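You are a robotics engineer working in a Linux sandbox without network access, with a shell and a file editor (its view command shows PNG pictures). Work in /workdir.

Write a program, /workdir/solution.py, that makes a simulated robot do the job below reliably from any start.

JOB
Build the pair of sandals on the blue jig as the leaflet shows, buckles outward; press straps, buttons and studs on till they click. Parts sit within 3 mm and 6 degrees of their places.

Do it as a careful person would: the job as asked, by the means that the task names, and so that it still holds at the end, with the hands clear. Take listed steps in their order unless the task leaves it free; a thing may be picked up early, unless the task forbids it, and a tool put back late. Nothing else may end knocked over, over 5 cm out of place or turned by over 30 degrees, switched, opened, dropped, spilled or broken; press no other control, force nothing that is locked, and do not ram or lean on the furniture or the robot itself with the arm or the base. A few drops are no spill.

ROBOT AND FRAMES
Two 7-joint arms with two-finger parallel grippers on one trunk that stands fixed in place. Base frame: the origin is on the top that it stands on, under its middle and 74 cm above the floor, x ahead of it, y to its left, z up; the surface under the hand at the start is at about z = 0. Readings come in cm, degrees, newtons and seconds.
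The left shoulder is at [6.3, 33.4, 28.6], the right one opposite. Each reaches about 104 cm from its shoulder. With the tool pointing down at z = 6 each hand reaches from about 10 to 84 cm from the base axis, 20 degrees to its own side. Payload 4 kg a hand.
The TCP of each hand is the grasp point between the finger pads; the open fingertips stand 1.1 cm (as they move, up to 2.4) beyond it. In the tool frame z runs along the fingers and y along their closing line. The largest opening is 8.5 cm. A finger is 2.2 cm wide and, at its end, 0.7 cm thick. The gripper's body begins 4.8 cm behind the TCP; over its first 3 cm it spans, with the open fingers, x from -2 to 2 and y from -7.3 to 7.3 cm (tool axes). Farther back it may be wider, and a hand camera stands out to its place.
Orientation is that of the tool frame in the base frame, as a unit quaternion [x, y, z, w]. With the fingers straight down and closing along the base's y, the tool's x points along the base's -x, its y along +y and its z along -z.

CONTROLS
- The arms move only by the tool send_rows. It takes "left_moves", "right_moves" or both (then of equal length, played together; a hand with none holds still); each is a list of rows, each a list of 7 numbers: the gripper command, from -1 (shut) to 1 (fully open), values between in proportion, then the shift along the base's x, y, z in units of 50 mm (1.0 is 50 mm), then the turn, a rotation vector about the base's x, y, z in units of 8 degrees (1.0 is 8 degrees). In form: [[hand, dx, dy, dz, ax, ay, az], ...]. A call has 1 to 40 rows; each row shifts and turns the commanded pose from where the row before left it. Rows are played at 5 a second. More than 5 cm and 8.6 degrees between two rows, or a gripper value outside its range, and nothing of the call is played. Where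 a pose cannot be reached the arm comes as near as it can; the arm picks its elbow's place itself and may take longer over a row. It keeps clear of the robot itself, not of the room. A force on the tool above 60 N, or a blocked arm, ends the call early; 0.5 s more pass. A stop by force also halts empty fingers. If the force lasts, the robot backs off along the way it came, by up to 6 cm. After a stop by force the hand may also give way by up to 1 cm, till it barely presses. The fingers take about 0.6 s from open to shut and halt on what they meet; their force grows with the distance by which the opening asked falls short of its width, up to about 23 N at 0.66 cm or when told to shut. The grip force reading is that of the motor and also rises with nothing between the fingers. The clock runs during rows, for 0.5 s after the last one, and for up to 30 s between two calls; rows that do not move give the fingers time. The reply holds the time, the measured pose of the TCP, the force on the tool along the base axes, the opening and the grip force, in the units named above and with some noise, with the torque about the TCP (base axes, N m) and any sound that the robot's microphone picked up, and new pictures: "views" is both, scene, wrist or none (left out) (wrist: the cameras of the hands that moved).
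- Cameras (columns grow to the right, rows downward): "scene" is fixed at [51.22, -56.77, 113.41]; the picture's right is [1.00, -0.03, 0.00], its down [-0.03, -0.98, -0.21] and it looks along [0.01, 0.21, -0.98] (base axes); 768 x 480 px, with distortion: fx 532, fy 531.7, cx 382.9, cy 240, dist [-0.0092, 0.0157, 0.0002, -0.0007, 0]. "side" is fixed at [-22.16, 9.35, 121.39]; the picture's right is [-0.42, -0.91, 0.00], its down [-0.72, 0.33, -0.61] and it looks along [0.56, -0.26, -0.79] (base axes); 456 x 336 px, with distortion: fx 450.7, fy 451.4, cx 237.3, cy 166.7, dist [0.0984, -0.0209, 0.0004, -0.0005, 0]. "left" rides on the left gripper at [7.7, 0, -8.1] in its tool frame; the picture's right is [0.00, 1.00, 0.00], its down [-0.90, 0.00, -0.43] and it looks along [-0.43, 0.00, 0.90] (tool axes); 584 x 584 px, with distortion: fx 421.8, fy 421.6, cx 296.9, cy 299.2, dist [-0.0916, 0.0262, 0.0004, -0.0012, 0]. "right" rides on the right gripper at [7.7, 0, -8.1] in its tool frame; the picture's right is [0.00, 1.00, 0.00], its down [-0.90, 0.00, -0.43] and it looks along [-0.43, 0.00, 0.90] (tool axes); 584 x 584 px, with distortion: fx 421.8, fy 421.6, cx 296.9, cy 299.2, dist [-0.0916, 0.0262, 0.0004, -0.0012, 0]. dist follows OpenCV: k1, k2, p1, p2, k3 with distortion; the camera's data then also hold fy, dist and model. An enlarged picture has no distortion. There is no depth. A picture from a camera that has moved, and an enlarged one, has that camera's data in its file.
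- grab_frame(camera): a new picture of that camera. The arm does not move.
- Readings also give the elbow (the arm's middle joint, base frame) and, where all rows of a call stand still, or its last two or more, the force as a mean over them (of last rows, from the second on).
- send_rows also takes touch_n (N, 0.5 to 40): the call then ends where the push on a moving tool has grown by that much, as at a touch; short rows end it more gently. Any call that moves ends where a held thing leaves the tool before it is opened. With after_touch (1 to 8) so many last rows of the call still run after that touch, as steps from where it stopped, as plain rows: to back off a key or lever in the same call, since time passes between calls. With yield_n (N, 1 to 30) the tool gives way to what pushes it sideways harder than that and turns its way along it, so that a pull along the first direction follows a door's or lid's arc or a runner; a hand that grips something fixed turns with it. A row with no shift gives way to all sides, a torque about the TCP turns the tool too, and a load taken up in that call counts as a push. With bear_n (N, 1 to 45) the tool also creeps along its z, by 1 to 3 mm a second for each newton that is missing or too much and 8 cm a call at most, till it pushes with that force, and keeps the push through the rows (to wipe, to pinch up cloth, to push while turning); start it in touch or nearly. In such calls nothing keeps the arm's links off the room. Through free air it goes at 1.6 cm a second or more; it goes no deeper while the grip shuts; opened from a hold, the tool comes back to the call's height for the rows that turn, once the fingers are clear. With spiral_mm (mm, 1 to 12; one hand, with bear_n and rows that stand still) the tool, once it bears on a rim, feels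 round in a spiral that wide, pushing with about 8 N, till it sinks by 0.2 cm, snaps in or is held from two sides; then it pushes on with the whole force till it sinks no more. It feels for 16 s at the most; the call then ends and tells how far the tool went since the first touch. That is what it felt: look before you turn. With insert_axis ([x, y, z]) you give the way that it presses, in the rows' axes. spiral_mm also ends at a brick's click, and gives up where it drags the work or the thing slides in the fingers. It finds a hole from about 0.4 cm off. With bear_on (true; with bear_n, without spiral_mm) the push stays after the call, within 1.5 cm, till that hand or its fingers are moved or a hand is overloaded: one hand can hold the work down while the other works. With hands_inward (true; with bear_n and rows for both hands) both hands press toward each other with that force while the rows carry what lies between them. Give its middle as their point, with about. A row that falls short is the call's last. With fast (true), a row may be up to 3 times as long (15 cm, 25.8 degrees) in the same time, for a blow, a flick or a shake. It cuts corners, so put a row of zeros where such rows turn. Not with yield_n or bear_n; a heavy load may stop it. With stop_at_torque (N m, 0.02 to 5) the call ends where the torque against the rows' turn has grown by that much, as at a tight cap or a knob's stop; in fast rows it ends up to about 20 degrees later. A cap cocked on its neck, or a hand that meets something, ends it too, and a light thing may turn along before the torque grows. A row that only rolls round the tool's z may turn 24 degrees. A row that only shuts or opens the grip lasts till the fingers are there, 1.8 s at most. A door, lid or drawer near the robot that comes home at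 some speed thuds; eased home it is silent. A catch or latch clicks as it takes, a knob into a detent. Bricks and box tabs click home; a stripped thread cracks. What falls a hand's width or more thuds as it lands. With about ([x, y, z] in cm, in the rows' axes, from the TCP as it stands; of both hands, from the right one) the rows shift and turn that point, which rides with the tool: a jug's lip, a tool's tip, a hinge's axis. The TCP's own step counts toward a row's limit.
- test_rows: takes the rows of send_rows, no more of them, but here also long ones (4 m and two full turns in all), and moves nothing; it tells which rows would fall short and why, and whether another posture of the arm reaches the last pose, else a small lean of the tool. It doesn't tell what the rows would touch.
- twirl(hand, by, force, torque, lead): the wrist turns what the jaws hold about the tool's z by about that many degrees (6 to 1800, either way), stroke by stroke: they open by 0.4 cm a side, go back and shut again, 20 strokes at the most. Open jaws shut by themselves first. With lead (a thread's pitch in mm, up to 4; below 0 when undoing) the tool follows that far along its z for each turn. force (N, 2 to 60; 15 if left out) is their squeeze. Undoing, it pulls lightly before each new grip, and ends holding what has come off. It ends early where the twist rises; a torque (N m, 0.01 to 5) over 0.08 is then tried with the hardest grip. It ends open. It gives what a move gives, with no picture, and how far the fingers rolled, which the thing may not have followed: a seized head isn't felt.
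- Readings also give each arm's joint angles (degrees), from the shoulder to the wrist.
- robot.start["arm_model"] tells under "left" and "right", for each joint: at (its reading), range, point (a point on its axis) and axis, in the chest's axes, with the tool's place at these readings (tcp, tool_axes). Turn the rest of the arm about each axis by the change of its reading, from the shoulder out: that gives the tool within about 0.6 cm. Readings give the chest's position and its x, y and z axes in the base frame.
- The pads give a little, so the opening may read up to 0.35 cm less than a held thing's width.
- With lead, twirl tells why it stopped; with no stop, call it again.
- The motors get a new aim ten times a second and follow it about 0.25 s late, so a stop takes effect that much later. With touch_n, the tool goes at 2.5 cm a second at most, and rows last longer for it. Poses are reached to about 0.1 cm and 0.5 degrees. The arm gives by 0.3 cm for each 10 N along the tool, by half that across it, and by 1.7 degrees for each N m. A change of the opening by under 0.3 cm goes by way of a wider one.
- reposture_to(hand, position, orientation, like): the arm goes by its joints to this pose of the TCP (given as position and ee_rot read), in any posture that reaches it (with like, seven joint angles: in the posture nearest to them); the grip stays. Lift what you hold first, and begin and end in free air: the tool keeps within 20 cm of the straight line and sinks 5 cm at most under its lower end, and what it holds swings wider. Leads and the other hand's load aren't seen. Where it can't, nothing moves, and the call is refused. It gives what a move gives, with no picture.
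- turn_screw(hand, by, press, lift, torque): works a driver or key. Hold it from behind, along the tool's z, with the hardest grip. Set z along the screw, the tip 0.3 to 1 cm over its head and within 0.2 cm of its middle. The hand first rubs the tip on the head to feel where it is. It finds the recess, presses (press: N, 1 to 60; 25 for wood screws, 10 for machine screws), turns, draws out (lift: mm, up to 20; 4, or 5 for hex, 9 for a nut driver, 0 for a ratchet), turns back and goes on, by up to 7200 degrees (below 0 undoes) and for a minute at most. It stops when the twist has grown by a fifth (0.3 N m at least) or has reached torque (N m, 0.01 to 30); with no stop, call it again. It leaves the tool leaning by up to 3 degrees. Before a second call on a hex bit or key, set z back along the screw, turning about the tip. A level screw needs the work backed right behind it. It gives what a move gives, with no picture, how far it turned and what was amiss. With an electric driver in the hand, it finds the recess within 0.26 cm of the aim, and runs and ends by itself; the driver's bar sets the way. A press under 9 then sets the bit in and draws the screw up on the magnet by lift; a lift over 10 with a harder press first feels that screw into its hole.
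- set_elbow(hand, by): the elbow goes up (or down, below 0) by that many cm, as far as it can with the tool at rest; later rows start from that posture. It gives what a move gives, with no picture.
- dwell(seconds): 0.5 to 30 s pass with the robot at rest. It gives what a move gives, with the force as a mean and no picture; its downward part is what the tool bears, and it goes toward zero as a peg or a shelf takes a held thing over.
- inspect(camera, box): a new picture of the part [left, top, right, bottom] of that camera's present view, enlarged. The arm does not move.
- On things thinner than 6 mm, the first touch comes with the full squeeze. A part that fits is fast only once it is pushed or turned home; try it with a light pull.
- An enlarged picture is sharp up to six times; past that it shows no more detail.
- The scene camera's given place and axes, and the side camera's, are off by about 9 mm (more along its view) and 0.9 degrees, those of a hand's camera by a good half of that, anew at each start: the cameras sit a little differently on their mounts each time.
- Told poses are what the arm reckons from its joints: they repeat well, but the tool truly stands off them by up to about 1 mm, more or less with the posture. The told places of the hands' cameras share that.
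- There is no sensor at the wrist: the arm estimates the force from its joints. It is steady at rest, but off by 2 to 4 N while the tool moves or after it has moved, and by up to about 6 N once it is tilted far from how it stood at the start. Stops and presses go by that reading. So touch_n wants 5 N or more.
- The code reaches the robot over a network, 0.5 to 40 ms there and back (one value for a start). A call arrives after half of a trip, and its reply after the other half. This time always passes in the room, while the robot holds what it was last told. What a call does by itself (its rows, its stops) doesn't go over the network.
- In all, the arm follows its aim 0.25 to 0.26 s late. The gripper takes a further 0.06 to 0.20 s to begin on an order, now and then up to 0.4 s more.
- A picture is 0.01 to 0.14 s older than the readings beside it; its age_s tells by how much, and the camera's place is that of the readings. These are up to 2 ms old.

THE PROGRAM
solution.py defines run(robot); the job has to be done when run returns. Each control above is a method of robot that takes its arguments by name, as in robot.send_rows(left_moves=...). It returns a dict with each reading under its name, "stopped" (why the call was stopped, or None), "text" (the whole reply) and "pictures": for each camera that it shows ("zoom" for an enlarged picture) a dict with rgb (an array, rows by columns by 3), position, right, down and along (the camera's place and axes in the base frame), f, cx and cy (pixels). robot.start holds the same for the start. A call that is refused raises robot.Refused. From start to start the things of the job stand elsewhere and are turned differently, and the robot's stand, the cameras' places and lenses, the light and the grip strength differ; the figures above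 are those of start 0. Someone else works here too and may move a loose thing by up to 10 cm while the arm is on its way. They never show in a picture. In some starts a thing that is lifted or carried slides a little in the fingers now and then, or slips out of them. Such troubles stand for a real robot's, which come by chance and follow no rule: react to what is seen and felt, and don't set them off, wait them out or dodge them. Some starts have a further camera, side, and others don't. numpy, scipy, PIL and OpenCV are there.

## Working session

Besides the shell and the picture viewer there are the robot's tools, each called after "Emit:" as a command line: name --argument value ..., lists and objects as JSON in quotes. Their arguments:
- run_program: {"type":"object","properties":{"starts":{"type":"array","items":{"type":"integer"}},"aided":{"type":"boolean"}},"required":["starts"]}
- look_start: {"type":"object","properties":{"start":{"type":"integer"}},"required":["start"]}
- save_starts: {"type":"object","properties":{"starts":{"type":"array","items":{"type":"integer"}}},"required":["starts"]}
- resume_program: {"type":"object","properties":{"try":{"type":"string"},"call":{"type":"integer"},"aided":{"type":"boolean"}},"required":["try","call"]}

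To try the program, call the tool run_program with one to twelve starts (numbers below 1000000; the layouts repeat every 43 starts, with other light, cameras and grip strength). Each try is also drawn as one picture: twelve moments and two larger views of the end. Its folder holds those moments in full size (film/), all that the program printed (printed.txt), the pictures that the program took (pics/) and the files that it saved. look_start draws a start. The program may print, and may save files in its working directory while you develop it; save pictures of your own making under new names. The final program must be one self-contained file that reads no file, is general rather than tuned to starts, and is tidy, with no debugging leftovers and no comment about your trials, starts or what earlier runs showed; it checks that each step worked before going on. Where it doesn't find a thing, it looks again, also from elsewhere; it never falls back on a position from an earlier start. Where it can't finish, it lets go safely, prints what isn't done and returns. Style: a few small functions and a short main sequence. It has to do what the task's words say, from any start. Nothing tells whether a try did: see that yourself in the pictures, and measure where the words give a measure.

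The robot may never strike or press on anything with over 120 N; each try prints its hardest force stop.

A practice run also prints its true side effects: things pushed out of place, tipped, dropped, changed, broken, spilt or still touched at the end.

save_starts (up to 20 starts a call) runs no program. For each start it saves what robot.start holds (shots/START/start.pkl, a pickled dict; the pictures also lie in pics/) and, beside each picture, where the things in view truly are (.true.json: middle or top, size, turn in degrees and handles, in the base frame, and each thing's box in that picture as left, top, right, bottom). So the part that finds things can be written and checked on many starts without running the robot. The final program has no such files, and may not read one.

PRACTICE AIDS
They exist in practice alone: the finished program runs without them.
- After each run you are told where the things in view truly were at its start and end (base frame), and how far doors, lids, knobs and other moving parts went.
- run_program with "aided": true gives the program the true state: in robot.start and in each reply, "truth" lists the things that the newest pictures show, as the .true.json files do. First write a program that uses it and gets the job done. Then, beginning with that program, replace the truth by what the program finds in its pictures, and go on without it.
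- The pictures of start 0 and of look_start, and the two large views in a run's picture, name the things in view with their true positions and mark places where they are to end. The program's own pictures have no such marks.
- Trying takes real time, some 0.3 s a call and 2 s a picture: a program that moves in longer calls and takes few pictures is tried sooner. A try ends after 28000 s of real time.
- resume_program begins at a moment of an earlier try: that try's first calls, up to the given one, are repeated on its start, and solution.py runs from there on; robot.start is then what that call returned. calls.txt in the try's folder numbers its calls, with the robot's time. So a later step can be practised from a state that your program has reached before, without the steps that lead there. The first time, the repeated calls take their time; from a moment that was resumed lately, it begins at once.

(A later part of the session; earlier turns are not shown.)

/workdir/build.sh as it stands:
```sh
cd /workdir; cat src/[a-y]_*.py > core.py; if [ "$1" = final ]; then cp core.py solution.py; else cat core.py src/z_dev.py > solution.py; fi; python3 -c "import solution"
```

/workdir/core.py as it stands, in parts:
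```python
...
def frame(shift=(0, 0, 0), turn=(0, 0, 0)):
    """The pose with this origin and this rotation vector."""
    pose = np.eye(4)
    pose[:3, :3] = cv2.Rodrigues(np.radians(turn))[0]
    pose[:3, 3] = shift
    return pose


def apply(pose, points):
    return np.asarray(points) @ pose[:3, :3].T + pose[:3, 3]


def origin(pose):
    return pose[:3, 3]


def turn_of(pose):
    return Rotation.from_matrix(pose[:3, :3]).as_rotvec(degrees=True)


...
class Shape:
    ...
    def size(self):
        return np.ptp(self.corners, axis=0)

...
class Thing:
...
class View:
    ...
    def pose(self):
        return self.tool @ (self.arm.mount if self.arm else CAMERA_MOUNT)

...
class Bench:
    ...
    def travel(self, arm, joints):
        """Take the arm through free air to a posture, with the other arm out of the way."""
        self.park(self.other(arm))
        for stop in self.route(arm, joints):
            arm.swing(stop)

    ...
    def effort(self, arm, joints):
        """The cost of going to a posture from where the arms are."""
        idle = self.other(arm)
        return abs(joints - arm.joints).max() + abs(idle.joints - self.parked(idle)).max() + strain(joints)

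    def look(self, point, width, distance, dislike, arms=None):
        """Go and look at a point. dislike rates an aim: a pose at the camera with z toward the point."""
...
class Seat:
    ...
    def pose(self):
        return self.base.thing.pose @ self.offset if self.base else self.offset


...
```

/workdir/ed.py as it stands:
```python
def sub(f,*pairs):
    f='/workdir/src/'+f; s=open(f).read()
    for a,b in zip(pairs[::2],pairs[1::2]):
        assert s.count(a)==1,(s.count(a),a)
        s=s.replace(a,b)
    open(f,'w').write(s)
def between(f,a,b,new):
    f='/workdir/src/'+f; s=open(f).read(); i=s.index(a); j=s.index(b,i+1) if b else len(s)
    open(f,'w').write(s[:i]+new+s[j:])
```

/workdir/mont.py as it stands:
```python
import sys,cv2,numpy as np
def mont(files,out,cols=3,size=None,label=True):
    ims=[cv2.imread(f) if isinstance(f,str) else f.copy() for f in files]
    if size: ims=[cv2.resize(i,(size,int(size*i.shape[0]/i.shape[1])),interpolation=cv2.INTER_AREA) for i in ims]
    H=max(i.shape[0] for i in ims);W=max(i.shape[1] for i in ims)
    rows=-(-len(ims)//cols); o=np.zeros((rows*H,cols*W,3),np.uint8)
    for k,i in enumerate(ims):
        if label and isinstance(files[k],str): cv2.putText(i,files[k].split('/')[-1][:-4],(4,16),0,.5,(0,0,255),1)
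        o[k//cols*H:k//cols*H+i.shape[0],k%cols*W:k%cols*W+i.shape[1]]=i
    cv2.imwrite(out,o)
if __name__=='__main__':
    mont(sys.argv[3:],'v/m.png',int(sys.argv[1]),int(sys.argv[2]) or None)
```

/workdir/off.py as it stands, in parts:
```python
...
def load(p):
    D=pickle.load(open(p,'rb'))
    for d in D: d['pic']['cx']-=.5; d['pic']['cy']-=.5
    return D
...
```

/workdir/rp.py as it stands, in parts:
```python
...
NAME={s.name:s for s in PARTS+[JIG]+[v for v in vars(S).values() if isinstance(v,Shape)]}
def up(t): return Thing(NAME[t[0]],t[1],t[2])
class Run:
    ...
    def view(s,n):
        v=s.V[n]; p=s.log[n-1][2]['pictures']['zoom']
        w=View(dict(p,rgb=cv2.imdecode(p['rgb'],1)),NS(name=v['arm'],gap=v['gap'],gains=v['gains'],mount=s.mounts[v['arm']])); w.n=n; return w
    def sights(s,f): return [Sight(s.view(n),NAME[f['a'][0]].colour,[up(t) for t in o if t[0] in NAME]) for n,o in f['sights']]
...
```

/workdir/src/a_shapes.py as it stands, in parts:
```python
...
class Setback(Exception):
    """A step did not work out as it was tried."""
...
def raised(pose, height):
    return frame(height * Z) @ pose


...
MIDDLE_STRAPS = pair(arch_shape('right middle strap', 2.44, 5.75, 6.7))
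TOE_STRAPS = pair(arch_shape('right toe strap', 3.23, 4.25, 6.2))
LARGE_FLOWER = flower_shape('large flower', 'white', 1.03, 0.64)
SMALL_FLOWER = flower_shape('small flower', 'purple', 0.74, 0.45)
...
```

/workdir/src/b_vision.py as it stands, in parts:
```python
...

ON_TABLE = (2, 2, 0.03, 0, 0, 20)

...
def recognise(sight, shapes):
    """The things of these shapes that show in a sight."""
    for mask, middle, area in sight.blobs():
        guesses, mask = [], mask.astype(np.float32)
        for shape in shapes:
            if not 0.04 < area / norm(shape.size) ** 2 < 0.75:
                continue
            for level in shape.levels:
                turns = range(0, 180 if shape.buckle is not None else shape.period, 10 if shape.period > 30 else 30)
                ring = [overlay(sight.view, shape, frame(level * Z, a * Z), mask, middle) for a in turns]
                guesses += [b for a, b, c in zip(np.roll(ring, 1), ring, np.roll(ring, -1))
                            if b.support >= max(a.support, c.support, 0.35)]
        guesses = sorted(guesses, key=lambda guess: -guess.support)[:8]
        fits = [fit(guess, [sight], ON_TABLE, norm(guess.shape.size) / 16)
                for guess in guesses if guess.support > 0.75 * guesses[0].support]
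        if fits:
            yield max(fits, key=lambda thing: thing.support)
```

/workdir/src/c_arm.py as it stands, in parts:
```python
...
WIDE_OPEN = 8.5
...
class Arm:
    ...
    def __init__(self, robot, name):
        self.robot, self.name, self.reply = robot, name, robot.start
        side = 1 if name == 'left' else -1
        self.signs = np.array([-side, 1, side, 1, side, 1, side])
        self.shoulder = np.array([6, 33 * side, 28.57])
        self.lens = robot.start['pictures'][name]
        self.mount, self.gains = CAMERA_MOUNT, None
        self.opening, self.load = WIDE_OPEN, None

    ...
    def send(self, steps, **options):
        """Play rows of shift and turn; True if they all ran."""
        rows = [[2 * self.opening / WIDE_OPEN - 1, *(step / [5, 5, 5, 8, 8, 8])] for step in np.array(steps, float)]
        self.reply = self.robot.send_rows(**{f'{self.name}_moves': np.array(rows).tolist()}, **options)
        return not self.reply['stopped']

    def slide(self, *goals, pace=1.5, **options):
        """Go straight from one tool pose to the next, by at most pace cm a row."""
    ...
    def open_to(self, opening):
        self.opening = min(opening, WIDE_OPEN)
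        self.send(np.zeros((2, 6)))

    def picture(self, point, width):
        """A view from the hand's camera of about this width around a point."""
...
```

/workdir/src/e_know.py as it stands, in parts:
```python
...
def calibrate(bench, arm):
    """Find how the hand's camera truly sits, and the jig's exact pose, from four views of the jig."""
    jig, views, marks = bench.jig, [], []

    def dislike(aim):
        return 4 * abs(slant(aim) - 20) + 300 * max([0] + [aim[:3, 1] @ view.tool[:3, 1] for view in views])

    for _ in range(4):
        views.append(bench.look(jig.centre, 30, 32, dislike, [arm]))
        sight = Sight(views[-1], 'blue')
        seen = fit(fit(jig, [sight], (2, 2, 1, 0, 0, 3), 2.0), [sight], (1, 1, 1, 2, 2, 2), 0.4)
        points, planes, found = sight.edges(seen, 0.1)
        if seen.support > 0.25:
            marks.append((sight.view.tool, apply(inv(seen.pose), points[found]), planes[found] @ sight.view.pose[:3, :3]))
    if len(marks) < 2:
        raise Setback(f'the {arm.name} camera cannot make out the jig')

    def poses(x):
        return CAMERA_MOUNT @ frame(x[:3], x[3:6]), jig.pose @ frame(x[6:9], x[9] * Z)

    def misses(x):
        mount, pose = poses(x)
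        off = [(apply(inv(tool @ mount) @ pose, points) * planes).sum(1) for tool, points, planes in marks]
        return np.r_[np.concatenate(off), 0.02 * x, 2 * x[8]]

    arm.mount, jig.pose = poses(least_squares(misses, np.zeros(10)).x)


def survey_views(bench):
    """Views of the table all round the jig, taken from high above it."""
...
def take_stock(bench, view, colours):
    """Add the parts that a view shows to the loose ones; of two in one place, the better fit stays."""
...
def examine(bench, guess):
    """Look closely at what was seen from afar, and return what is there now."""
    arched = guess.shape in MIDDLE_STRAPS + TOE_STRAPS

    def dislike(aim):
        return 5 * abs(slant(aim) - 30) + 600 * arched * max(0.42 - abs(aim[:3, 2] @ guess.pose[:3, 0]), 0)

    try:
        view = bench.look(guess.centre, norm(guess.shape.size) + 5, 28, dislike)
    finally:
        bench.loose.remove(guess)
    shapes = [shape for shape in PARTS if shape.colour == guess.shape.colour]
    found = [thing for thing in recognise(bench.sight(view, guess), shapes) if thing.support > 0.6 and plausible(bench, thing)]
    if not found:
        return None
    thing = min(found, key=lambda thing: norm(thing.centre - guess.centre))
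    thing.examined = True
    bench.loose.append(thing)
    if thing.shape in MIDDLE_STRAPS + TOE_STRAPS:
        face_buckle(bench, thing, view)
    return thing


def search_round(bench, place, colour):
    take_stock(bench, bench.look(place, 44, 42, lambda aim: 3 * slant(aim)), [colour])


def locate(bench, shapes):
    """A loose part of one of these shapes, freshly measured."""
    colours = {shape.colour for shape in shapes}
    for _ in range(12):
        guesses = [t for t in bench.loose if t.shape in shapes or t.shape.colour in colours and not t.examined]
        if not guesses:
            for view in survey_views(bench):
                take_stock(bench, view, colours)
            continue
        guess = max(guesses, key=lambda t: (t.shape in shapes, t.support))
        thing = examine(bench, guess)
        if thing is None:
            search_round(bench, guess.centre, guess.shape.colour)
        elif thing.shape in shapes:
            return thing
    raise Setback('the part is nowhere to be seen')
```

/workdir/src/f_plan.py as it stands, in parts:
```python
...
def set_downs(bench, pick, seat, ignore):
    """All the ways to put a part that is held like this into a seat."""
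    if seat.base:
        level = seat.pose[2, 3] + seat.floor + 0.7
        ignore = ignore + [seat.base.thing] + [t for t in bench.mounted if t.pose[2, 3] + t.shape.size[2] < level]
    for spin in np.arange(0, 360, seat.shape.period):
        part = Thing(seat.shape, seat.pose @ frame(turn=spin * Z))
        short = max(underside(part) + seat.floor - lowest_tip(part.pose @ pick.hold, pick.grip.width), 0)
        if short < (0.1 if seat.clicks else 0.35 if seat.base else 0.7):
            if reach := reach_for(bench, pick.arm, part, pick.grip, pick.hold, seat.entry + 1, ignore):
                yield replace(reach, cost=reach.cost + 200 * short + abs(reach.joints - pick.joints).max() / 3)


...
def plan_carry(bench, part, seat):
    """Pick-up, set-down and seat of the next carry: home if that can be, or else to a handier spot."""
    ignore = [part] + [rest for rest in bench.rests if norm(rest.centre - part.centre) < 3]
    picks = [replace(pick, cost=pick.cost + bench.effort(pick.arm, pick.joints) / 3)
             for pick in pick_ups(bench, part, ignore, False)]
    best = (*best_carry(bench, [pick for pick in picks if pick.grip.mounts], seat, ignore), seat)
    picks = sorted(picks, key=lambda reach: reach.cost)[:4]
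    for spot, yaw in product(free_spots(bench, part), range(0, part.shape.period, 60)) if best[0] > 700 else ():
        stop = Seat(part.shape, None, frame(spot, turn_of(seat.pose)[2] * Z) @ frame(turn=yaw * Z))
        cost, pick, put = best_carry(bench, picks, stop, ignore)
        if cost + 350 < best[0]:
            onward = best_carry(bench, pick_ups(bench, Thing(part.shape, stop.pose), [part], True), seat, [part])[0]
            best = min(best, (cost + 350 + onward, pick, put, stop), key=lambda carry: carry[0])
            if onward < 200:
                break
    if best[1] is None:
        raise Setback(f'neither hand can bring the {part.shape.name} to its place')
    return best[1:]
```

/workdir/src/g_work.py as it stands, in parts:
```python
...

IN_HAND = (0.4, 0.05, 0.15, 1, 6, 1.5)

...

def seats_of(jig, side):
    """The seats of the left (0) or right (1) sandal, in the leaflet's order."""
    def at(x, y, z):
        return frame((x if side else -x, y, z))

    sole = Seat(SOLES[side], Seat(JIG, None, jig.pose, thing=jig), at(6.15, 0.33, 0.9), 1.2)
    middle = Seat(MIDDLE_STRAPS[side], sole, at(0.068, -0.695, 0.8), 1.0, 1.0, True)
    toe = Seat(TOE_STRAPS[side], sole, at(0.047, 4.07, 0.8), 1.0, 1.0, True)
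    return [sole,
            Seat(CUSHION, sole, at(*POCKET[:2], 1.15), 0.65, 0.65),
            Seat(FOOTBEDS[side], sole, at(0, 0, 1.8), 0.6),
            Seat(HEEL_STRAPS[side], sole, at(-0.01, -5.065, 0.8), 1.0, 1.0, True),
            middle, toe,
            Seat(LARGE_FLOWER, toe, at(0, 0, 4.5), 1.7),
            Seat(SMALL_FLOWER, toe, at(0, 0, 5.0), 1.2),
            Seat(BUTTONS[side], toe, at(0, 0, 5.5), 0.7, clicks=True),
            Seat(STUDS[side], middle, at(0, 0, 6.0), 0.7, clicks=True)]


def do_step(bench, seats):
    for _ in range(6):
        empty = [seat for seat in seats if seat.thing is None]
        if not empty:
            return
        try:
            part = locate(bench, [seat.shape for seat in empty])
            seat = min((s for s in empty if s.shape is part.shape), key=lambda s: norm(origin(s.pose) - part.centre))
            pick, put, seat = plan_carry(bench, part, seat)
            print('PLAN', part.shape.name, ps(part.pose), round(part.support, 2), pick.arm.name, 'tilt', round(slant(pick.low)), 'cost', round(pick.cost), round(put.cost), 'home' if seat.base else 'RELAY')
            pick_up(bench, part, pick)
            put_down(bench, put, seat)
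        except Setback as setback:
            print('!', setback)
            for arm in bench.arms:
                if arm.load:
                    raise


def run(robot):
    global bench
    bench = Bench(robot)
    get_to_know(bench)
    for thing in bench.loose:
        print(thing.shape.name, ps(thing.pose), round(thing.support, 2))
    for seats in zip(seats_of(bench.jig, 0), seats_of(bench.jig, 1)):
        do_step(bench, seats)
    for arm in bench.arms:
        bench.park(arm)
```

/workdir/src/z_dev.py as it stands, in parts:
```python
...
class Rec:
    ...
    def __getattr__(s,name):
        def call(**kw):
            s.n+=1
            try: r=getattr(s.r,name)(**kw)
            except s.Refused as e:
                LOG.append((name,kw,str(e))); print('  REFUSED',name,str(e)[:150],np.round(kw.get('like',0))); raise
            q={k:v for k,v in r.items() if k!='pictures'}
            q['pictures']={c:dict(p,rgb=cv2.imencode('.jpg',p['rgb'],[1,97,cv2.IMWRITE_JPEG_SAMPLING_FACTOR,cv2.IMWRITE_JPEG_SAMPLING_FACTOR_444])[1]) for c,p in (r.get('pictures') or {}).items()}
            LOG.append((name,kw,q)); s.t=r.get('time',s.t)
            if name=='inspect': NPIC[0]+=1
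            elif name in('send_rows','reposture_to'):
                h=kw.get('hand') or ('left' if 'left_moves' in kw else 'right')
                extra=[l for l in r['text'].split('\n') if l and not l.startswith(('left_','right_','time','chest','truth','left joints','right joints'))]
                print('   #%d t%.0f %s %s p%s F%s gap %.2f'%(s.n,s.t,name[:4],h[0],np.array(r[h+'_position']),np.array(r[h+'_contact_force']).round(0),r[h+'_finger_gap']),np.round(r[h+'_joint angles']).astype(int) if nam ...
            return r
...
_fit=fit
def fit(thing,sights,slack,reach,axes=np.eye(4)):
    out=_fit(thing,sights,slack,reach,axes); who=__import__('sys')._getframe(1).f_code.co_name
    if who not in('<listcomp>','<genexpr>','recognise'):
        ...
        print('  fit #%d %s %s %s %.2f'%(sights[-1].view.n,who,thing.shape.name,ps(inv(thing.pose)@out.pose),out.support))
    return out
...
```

View /workdir/v/m.png

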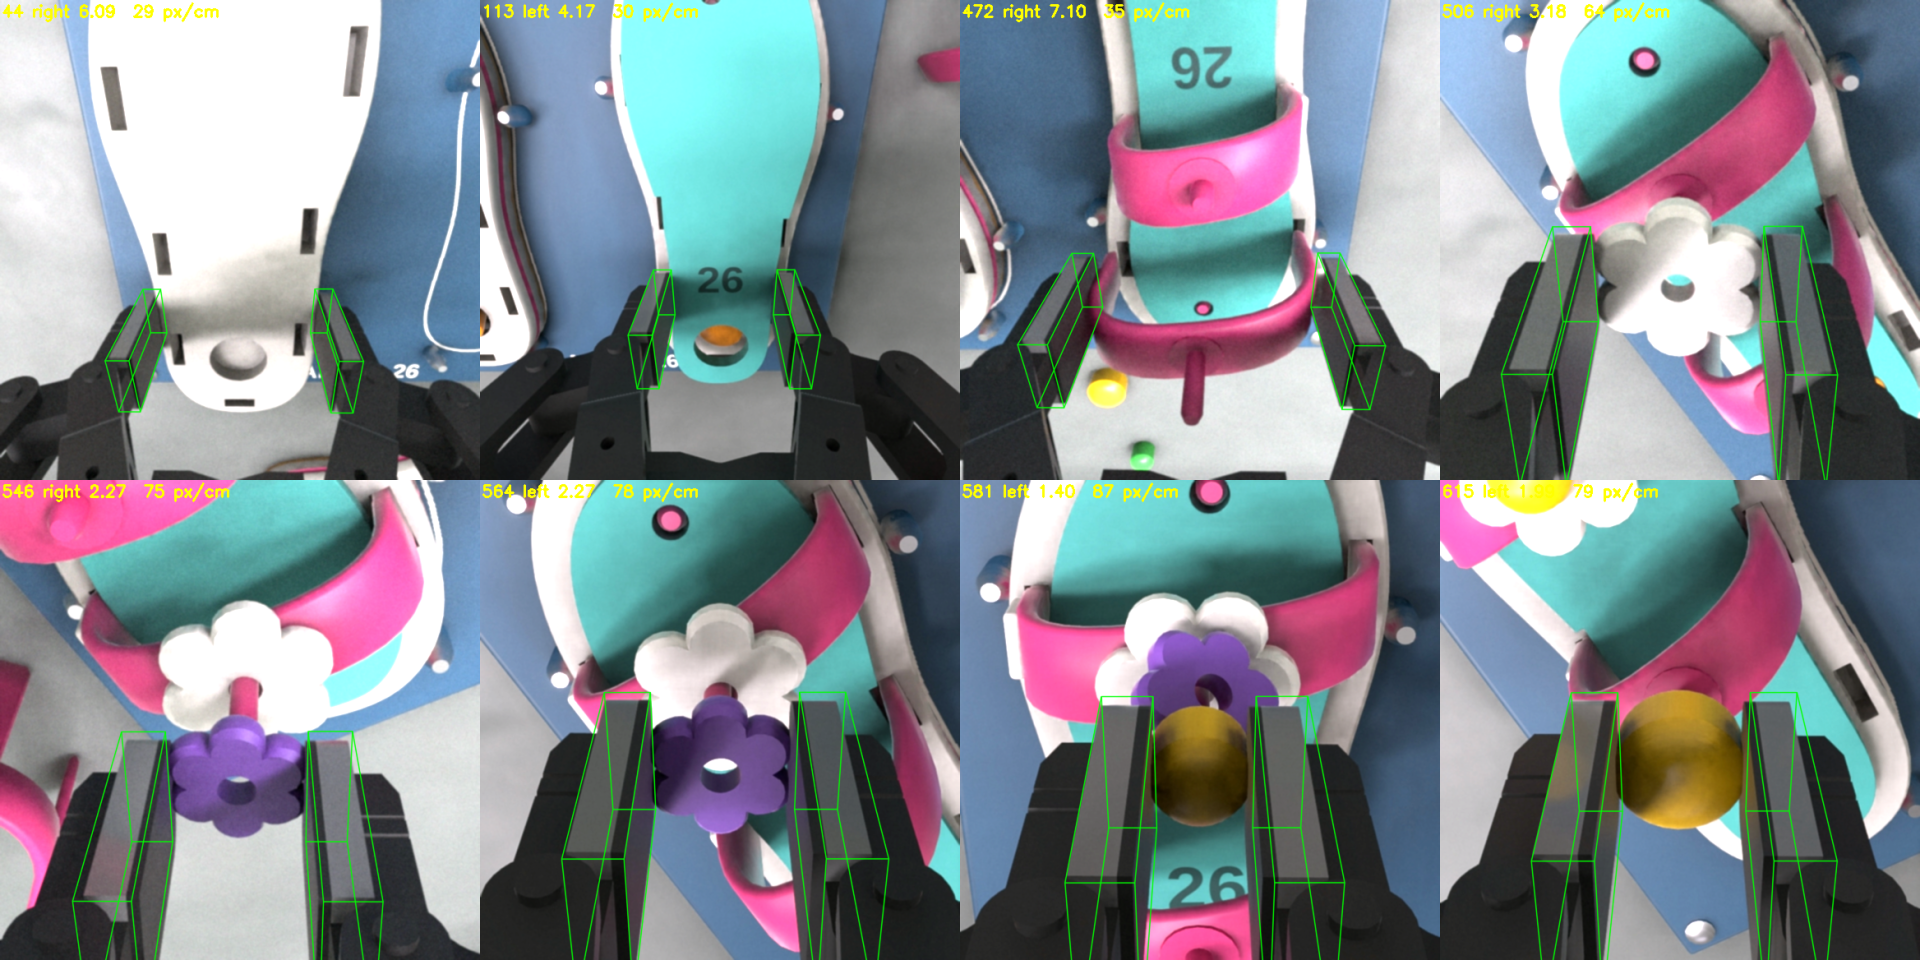

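```bash
cd /workdir && cat > t15.py <<'E'
from rp import *
r=Run('011*')
def tool(n,h):
    q=r.log[n-1][2]; return frame(q[h+'_position'],Rotation.from_quat(q[h+'_ee_rot']).as_rotvec(degrees=True))
for n in (506,523,546,564,581,598,615,632):
    F=[f for f in r.fits if f['n']==n]; f0=[f for f in r.fits if f['n']==n-2][0]
    v=r.view(n); h=v.arm.name; load=inv(r.view(n-2).tool)@f0['a'][1]
    held=Thing(NAME[f0['a'][0]],v.tool@load)
    a=S._fit(held,r.sights(F[0]),(.4,.1,0,0,0,1.5),.4,frame(turn=np.degrees(np.arctan2(v.tool[1,0],v.tool[0,0]))*Z))
    base=up(F[1]['a']); base.pose=frame([*base.pose[:2,3],1.62],turn_of(base.pose)[2]*Z)
    out=[]
    for sl in ((.3,.3,0,0,0,1),(.3,.3,0,2,2,1)):
        b=S._fit(base,r.sights(F[1]),sl,.4); tip=apply(b.pose,b.shape.size[2]*Z); out.append((tip,b))
    tip,b=out[0]
    p=origin(tool(n+1,h)@inv(v.tool)@a.pose); q=origin(tool(n+2,h)@inv(v.tool)@a.pose)
    print(n,h[0],held.shape.name[:12].ljust(12),'inhand',((origin(a.pose)-origin(held.pose))@v.tool[:3,:3])[:2],'%.2f'%a.support,'tip',tip,out[1][0][:2],turn_of(out[1][1].pose)[:2],'%.2f'%b.support,'off(tool)',((p-tip)*[1,1,0]@v.tool[:3,:3])[:2],'end',((q-tip)*[1,1,0]@v.tool[:3,:3])[:2],'%.2f'%(q-tip)[2])
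E
python3 t15.py
```

```text
506 r large flower inhand [0.02 0.05] 0.88 tip [37.7   3.76  7.82] [37.7   3.72] [0.5  0.27] 0.96 off(tool) [ 0.06 -0.02] end [ 0.02 -0.01] -1.66
523 r large flower inhand [-0.02  0.05] 0.93 tip [37.69 -8.85  7.82] [37.69 -9.01] [1.55 2.02] 0.93 off(tool) [ 0.03 -0.03] end [ 0.08 -0.07] -1.65
546 r small flower inhand [ 0.04 -0.03] 1.00 tip [37.71 -8.85  7.82] [37.7  -8.84] [ 0.08 -0.41] 0.91 off(tool) [ 0.16 -0.02] end [0.15 0.09] -0.05
564 l small flower inhand [-0.1  -0.09] 0.91 tip [37.8   3.85  7.82] [37.79  3.82] [0.54 0.01] 0.85 off(tool) [ 0.29 -0.03] end [0.24 0.01] -0.12
581 l yellow butto inhand [-0.01  0.03] 0.88 tip [37.75  3.85  7.82] [37.77  3.76] [1.04 1.72] 0.71 off(tool) [0.21 0.06] end [0.25 0.08] -1.02
598 l green button inhand [ 0.   -0.11] 0.62 tip [37.72 -8.79  7.82] [37.71 -8.73] [-0.48 -0.76] 0.65 off(tool) [0.24 0.06] end [0.49 0.13] 0.28
615 l yellow stud  inhand [-0.03 -0.14] 0.95 tip [33.08  3.86  8.32] [33.06  3.95] [-0.81 -1.06] 0.84 off(tool) [0.1  0.02] end [0.21 0.12] -0.20
632 l green stud   inhand [ 0.07 -0.08] 0.95 tip [32.95 -8.75  8.32] [32.98 -8.69] [-1.17 -0.26] 0.91 off(tool) [0.17 0.04] end [0.37 0.17] -0.15
```

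```bash
cd /workdir && grep "hover err" runs/011_start20/log.txt; python3 - <<'E'
from rp import *
r=Run('011*')
print(r.log[547][2]['text']); print(r.log[547][2].keys()); print(r.log[437][2]['text'][-300:])
E
grep -B1 -A22 "PLAN right middle\|PLAN right footbed" runs/011_start20/log.txt | cut -c1-75 | grep -v repo
```

```text
  hover err [-0.02  0.01 -1.58] [ 0.2 -0.1  0.2]
  hover err [-0.7   0.03 -1.35] [-0.3 -0.4  0.1]
  hover err [-0.02  0.04 -0.85] [ 0.2 -0.2  0.2]
  hover err [-0.4   0.03 -0.87] [-0.1 -0.3 -0.2]
  hover err [-0.05  0.07 -0.89] [ 0.1  0.1 -0.1]
  hover err [ 0.04  0.02 -0.84] [-0.1  0.2 -0.2]
  hover err [-0.05 -0.05 -1.33] [ 0.1 -0.4  0. ]
  hover err [-0.07 -0.02 -1.37] [-0.4 -0.  -0.1]
  hover err [-0.04  0.11 -1.37] [ 0.1 -0.1  0. ]
  hover err [-0.04  0.08 -1.3 ] [-0.2  0.  -0.1]
  hover err [ 0.03 -0.05 -1.98] [0.1 0.3 0. ]
  hover err [ 0.07 -0.06 -2.  ] [ 0.  -0.1  0.1]
  hover err [-0.32 -0.05 -1.51] [-0.1  0.1  0.2]
  hover err [ 0.13  0.01 -1.52] [ 0.3  0.1 -0. ]
  hover err [ 0.08  0.05 -1.17] [-0.2  0.  -0.4]
  hover err [ 0.24  0.09 -1.06] [-0.2  0.  -0.2]
  hover err [ 0.06  0.04 -1.  ] [ 0.1 -0.   0.1]
  hover err [ 0.05  0.05 -1.04] [-0.1  0.5 -0.2]
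time: 965.0
left_position: [37.37, 26.34, 54.76]
left_ee_rot: [0.985, -0.159, 0.07, 0.005]
left_contact_force: [1.4, 1.1, -1.7]
left_moment: [-0.26, 0.16, -0.11]
left_finger_gap: 8.47
left_gripper_force: 0.0
left_joint angles: [15.9, -0.2, 4.3, 62.2, -0.3, 109.9, 6.6]
left_elbow: [6.1, 33.53, 70.72]
right_position: [37.54, -8.65, 10.21]
right_ee_rot: [0.257, 0.962, -0.027, 0.089]
right_contact_force: [-0.7, -0.1, 1.0]
right_moment: [-0.06, -0.18, 0.05]
right_finger_gap: 2.27
right_gripper_force: 43.6
right_joint angles: [44.4, 27.6, -1.5, 115.8, 19.3, 35.7, 88.7]
right_elbow: [20.3, -19.8, 65.89]
right joints allow a turn about the tool's z of: [350.0, -130.0]
chest position: [0.01, 0.01, 28.59]
chest axes: [[1.0, 0.0, 0.0], [0.0, 1.0, 0.0], [0.0, 0.0, 1.0]]
stopped in row 7 (right hand): the force on the tool changed by as much as was asked; the commanded pose now lies on the row's line, as far along as the tool got
dict_keys(['stopped', 'text', 'time', 'left_position', 'left_ee_rot', 'left_contact_force', 'left_moment', 'left_finger_gap', 'left_gripper_force', 'left_joint angles', 'left_elbow', 'right_position', 'right_ee_rot', 'right_contact_force', 'right_moment', 'right_finger_gap', 'right_gripper_force', 'right_joint angles', 'right_elbow', "right joints allow a turn about the tool's z of", 'chest position', 'chest axes', 'stopped in row 7 (right hand)', 'pictures'])
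orce: 44.0
right_joint angles: [39.1, 32.1, -3.6, 122.7, 4.2, 24.9, 134.0]
right_elbow: [23.68, -19.4, 64.31]
right joints allow a turn about the tool's z of: [360.0, -100.0]
chest position: [0.01, 0.01, 28.59]
chest axes: [[1.0, 0.0, 0.0002], [0.0, 1.0, -0.0001], [-0.0002, 0.0001, 1.0]]
heard: snap
PLAN right footbed [ 29.87 -33.88   1.71] [ -0.    0.  -83.5] 0.91 left til
   #107 t224 send l p[ 26.51 -34.28   4.16] F[-0.  0. -1.] gap 5.25  left j
   #108 t226 send l p[ 26.52 -34.29   4.19] F[-0. -0. -2.] gap 4.17  left j
   #109 t228 send l p[ 26.53 -34.28  12.92] F[ 1. -1. -2.] gap 4.17  left j
  load [-0.09 -0.05 -0.04] [-0.4  0.4 -0.3] 0.85
   #112 t234 send l p[30.33 -8.76  6.63] F[ 1.  1. -2.] gap 4.17  left join
  load [-0.01  0.01 -0.01] [-0.1  0.   0.1] 0.82
  base [ 0.03 -0.03 -0.  ] [0.  0.  0.3] 1.0
   #114 t235 send l p[30.22 -8.88  6.2 ] F[ 3. -0. -2.] gap 4.17  left join
  hover err [-0.05  0.07 -0.89] [ 0.1  0.1 -0.1]
   #115 t237 send l p[30.26 -8.84  5.65] F[-0. -1. -1.] gap 4.17  left join
  seat err [-0.01  0.02 -0.34] [-0.2 -0.3  0.2]
   #116 t238 send l p[30.25 -8.84  5.64] F[-1. -0. -1.] gap 5.11  left join
   #117 t240 send l p[30.35 -8.58 13.02] F[ 1. -1. -0.] gap 5.11  left join
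   #118 t242 send l p[30.35 -8.58 13.02] F[ 1. -0. -0.] gap 8.50  left join
  placed [0.06 0.   0.19] [-1.8  0.  -0. ] 0.92
PLAN left footbed [21.35 26.72  1.73] [ -0.    0.  -95.8] 0.77 right tilt 0
   #125 t256 send r p[17.92 27.02  4.23] F[0. 1. 0.] gap 5.25  right joints
--
PLAN right middle strap [ 54.67 -32.26   0.01] [ -0.  -0. 103.] 0.98 right 
   #430 t726 send r p[ 54.73 -32.12   3.35] F[0. 0. 1.] gap 6.79  right joi
   #431 t728 send r p[ 54.73 -32.12   3.35] F[0. 1. 1.] gap 5.53  right joi
   #432 t730 send r p[ 54.64 -32.1   13.77] F[1. 0. 0.] gap 5.53  right joi
  load [ 0.01 -0.02  0.03] [-0.3 -0.2 -0. ] 0.65
   #435 t739 send r p[32.9  -8.9   6.82] F[-0.  0. -1.] gap 5.53  right joi
  load [ 0.02  0.02 -0.05] [-0.6 -0.2 -0.2] 0.64
  base [ 0.05 -0.28 -0.04] [ 0.1 -0.   0.1] 0.9
   #437 t741 send r p[32.61 -8.99  6.49] F[-0.  0. -1.] gap 5.53  right joi
  hover err [-0.05 -0.05 -1.33] [ 0.1 -0.4  0. ]
   #438 t744 send r p[32.66 -8.94  4.93] F[-2. -5. 20.] gap 5.53  right joi
  seat err [-0.09 -0.01  0.23] [-0.3  0.3  0.2]
   #439 t746 send r p[32.66 -8.96  4.93] F[-1. -1. -1.] gap 6.51  right joi
   #440 t748 send r p[32.97 -8.78 13.  ] F[-1.  0. -1.] gap 6.51  right joi
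   #441 t749 send r p[32.97 -8.78 12.99] F[-0.  0. -0.] gap 8.50  right joi
  placed [-0.01 -0.05 -0.11] [-0.2  0.4 -0.3] 0.98
PLAN left middle strap [57.17 39.85  0.01] [ 0.   0.  48.3] 0.91 left tilt 
   #448 t768 send l p[57.06 39.73  3.34] F[ 2.  1. -0.] gap 6.72  left join
```

```bash
cd /workdir && cat > e1.py <<'E'
from ed import *
sub('b_vision.py',
"turns = range(0, 180 if shape.buckle is not None else shape.period, 10 if shape.period > 30 else 30)",
"turns = range(0, 180 if shape in ARCHES else shape.period, 10 if shape.period > 30 else 30)",
"ON_TABLE = (2, 2, 0.03, 0, 0, 20)","ON_TABLE = (2, 2, 0, 0, 0, 20)",
"yield max(fits, key=lambda thing: thing.support)",
"yield max(fits, key=lambda thing: thing.support - 0.15 * abs(thing.pose[2, 3] - thing.shape.levels[0]))")
sub('a_shapes.py',"LARGE_FLOWER = flower","ARCHES = MIDDLE_STRAPS + TOE_STRAPS\nLARGE_FLOWER = flower")
sub('e_know.py',"arched = guess.shape in MIDDLE_STRAPS + TOE_STRAPS","arched = guess.shape in ARCHES",
"if thing.shape in MIDDLE_STRAPS + TOE_STRAPS","if thing.shape in ARCHES",
"""    for _ in range(4):
        views.append(bench.look(jig.centre, 30, 32, dislike, [arm]))""",
"""    for distance in 32, 32, 19, 19, 32, 19:
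        views.append(bench.look(jig.centre, 30, distance, dislike, [arm]))""",
"from four views","from six views",
"""        off = [(apply(inv(tool @ mount) @ pose, points) * planes).sum(1) for tool, points, planes in marks]
        return np.r_[np.concatenate(off), 0.02 * x, 2 * x[8]]

    arm.mount, jig.pose = poses(least_squares(misses, np.zeros(10)).x)""",
"""        zoom = [1, 1, 1 + x[10] / 100]
        off = [(apply(inv(tool @ mount) @ pose, points) * zoom * planes).sum(1) for tool, points, planes in marks]
        return np.r_[np.concatenate(off), 0.02 * x, 2 * x[8]]

    found = least_squares(misses, np.zeros(11))
    print('CAL', arm.name, found.x, found.fun.std(), len(marks))
    arm.mount, jig.pose = poses(found.x)""")
between('e_know.py',"def locate(",None,'''def locate(bench, shapes):
    """A loose part of one of these shapes, freshly measured."""
    colours = {shape.colour for shape in shapes}
    surveys = 0
    for _ in range(12):
        guesses = [t for t in bench.loose if t.shape in shapes or t.shape.colour in colours and not t.examined]
        if not guesses:
            if surveys:
                break
            surveys += 1
            for view in survey_views(bench):
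                take_stock(bench, view, colours)
            continue
        guess = max(guesses, key=lambda t: (t.shape in shapes, t.support))
        thing = examine(bench, guess)
        if thing is None:
            search_round(bench, guess.centre, guess.shape.colour)
        elif thing.shape in shapes:
            return thing
    raise Setback('the part is nowhere to be seen')


''')
sub('f_plan.py',"bench.effort(pick.arm, pick.joints) / 3","bench.effort(pick.arm, pick.joints) / 6","abs(reach.joints - pick.joints).max() / 3","abs(reach.joints - pick.joints).max() / 5")
between('g_work.py',"IN_HAND =","def seats_of",'''DITHER = 0.12 * np.array([[0, 0], [0, 0], [-1, 0], [1, 0], [0, 1], [0, -1], [-2, 0], [2, 0]])


def level_axes(tool):
    """Axes with z up and y along the closing line."""
    return frame(turn=np.degrees(np.arctan2(-tool[0, 1], tool[1, 1])) * Z)


def pick_up(bench, part, reach):
    """Look once more from above the part, grip it and lift it."""
    arm = reach.arm
    bench.travel(arm, reach.joints)
    seen = fit(part, [bench.sight(arm.picture(part.centre, norm(part.shape.size) + 2), part)], ON_TABLE, 0.6)
    if seen.support < 0.55:
        raise Setback(f'the {part.shape.name} is no longer where it was')
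    part.pose = seen.pose
    low = part.pose @ reach.hold
    arm.opening = min(reach.grip.width + 1.2, WIDE_OPEN)
    if arm.slide(raised(low, 1), touch_n=10) and arm.slide(low, pace=0.4, touch_n=10):
        arm.open_to(0)
    if abs(arm.gap - reach.grip.width + 0.1) > 0.45:
        let_go(arm, reach)
        raise Setback(f'the fingers missed the {part.shape.name}')
    bench.loose.remove(part)
    arm.load = Thing(part.shape, frame(origin(inv(arm.tool) @ low) * [1, 0, 1]) @ inv(reach.hold))
    check_load(bench, arm, reach.grip, True)
    arm.slide(raised(low, 1), reach.high)


def let_go(arm, reach, lift=1.0):
    arm.open_to(reach.grip.width + 1.0)
    arm.load = None
    arm.slide(raised(arm.tool, lift), reach.high)
    arm.open_to(WIDE_OPEN)


def check_load(bench, arm, grip, fresh=False):
    """Measure how the part sits in the fingers; returns the view."""
    if arm.gap < 0.6 * grip.width - 0.2:
        raise Setback(f'the {arm.load.shape.name} slipped out')
    view = arm.picture(apply(arm.tool, arm.load.centre) - 1.5 * Z, norm(arm.load.shape.size) + 6)
    held = Thing(arm.load.shape, view.tool @ arm.load.pose)
    sight, axes = bench.sight(view, held), level_axes(view.tool)
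    seen = fit(held, [sight], (0.3, 0.1, 0, 0, 0, 1.5), 0.3, axes)
    if not fresh and (norm(seen.centre - held.centre) > 0.08 or seen.support < 0.8 * arm.load.support):
        pivot = frame(held.centre) @ axes
        starts = [pivot @ frame((x, 0, z), tilt * Y) @ inv(pivot) @ held.pose
                  for x, z, tilt in product((-0.4, 0.4), (0, -0.5), (-8, 0, 8))]
        seen = max((fit(Thing(held.shape, pose), [sight], (0.4, 0.05, 0.1, 0.5, 6, 1), 0.6, axes) for pose in starts),
                   key=lambda thing: thing.support)
        print('! SLIP', held.shape.name, (seen.centre - held.centre) @ axes[:3, :3],
              turn_of(seen.pose @ inv(held.pose)) @ axes[:3, :3], round(seen.support, 2))
    if seen.support > 0.4:
        arm.load = replace(seen, pose=inv(view.tool) @ seen.pose)
    return view


def aim_at(bench, reach, seat, spin):
    """The tool pose that brings the held part into its seat, from one picture that shows both."""
    arm = reach.arm
    view = check_load(bench, arm, reach.grip)
    goal = seat.pose
    if seat.base:
        base, held = seat.base.thing, Thing(seat.shape, view.tool @ arm.load.pose)
        seen = fit(base, [bench.sight(view, base, held)], (0.3, 0.3, 0, 0, 0, 1), 0.45)
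        if seen.support > 0.4:
            goal = seen.pose @ seat.offset
    return goal @ spin @ inv(arm.load.pose)


def insert(arm, seat, home):
    """Lower the held part into its seat, and press it home if it went in. True if it is seated."""
    for height in 0.45, 0.25, 0.15:
        arm.slide(raised(home, seat.entry + height), pace=0.3)
        print('  hover err', origin(arm.tool) - origin(home))
        if height < 0.4 and norm((arm.tool - home)[:2, 3]) < 0.04:
            break
    arm.slide(raised(arm.tool, home[2, 3] - arm.tool[2, 3] - 0.2), pace=0.15, touch_n=7)
    print('  seat err', origin(arm.tool) - origin(home))
    if seat.base and (arm.tool - home)[2, 3] > max(seat.entry - 0.35, 0.4):
        return False
    if seat.clicks or seat.base and (arm.tool - home)[2, 3] > 0.1:
        arm.slide(raised(arm.tool, -1.3 if seat.clicks else -0.7), pace=0.15, touch_n=32 if seat.clicks else 14)
        print('  press err', origin(arm.tool) - origin(home))
    return 'snap' in arm.heard if seat.clicks else True


def put_down(bench, reach, seat):
    arm = reach.arm
    spin = inv(seat.pose) @ reach.low @ inv(reach.hold)
    bench.travel(arm, reach.joints)
    home = aim_at(bench, reach, seat, spin)
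    arm.heard = ''
    for dither in DITHER:
        arm.slide(raised(home, seat.entry + 0.7), pace=1)
        home = aim_at(bench, reach, seat, spin)
        if insert(arm, seat, frame(level_axes(home)[:3, :2] @ dither) @ home):
            break
        print('! MISS', seat.shape.name)
    let_go(arm, replace(reach, high=raised(reach.high, max(0, 5 - reach.high[2, 3] + home[2, 3]))), seat.entry + 1)
    thing = Thing(seat.shape, seat.pose @ spin)
    view = arm.picture(thing.centre, norm(thing.shape.size) + 4)
    seen = fit(thing, [bench.sight(view, thing)], (0.3, 0.3, 0, 0, 0, 5), 0.5)
    fit(seen, [bench.sight(view, thing)], (0.3, 0.3, 0.2, 3, 3, 5), 0.3)
    if seat.base:
        seat.thing = seen
        bench.mounted.append(seen)
    else:
        bench.loose.append(replace(seen, support=2))


''')
s=open('src/g_work.py').read().replace(", 0.8), 1.0, 1.0, True)",", 0.72), 1.08, 1.08, True)"); open('src/g_work.py','w').write(s)
sub('g_work.py',"""                if arm.load:
                    raise
""","""                if arm.load:
                    arm.load = None
                    arm.open_to(WIDE_OPEN)
                    arm.slide(raised(arm.tool, 5))
            if 'nowhere' in str(setback):
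                return
""","empty = [seat for seat in seats if seat.thing is None]","empty = [seat for seat in seats if seat.thing is None and seat.base.thing]","    global bench\n","")
sub('c_arm.py',"self.opening, self.load = WIDE_OPEN, None","self.opening, self.load, self.heard = WIDE_OPEN, None, ''",
"        return not self.reply['stopped']","        self.heard += str(self.reply.get('heard', ''))\n        return not self.reply['stopped']")
sub('z_dev.py',"('left_','right_','time','chest','truth','left joints','right joints')","('left_','right_','time','chest','truth','left joints','right joints')")
E
python3 e1.py && sh build.sh && python3 sim.py 0
```

```text
0 12s lafl r t20 c150+203 RELAY; smfl r t42 c322+408 RELAY
```

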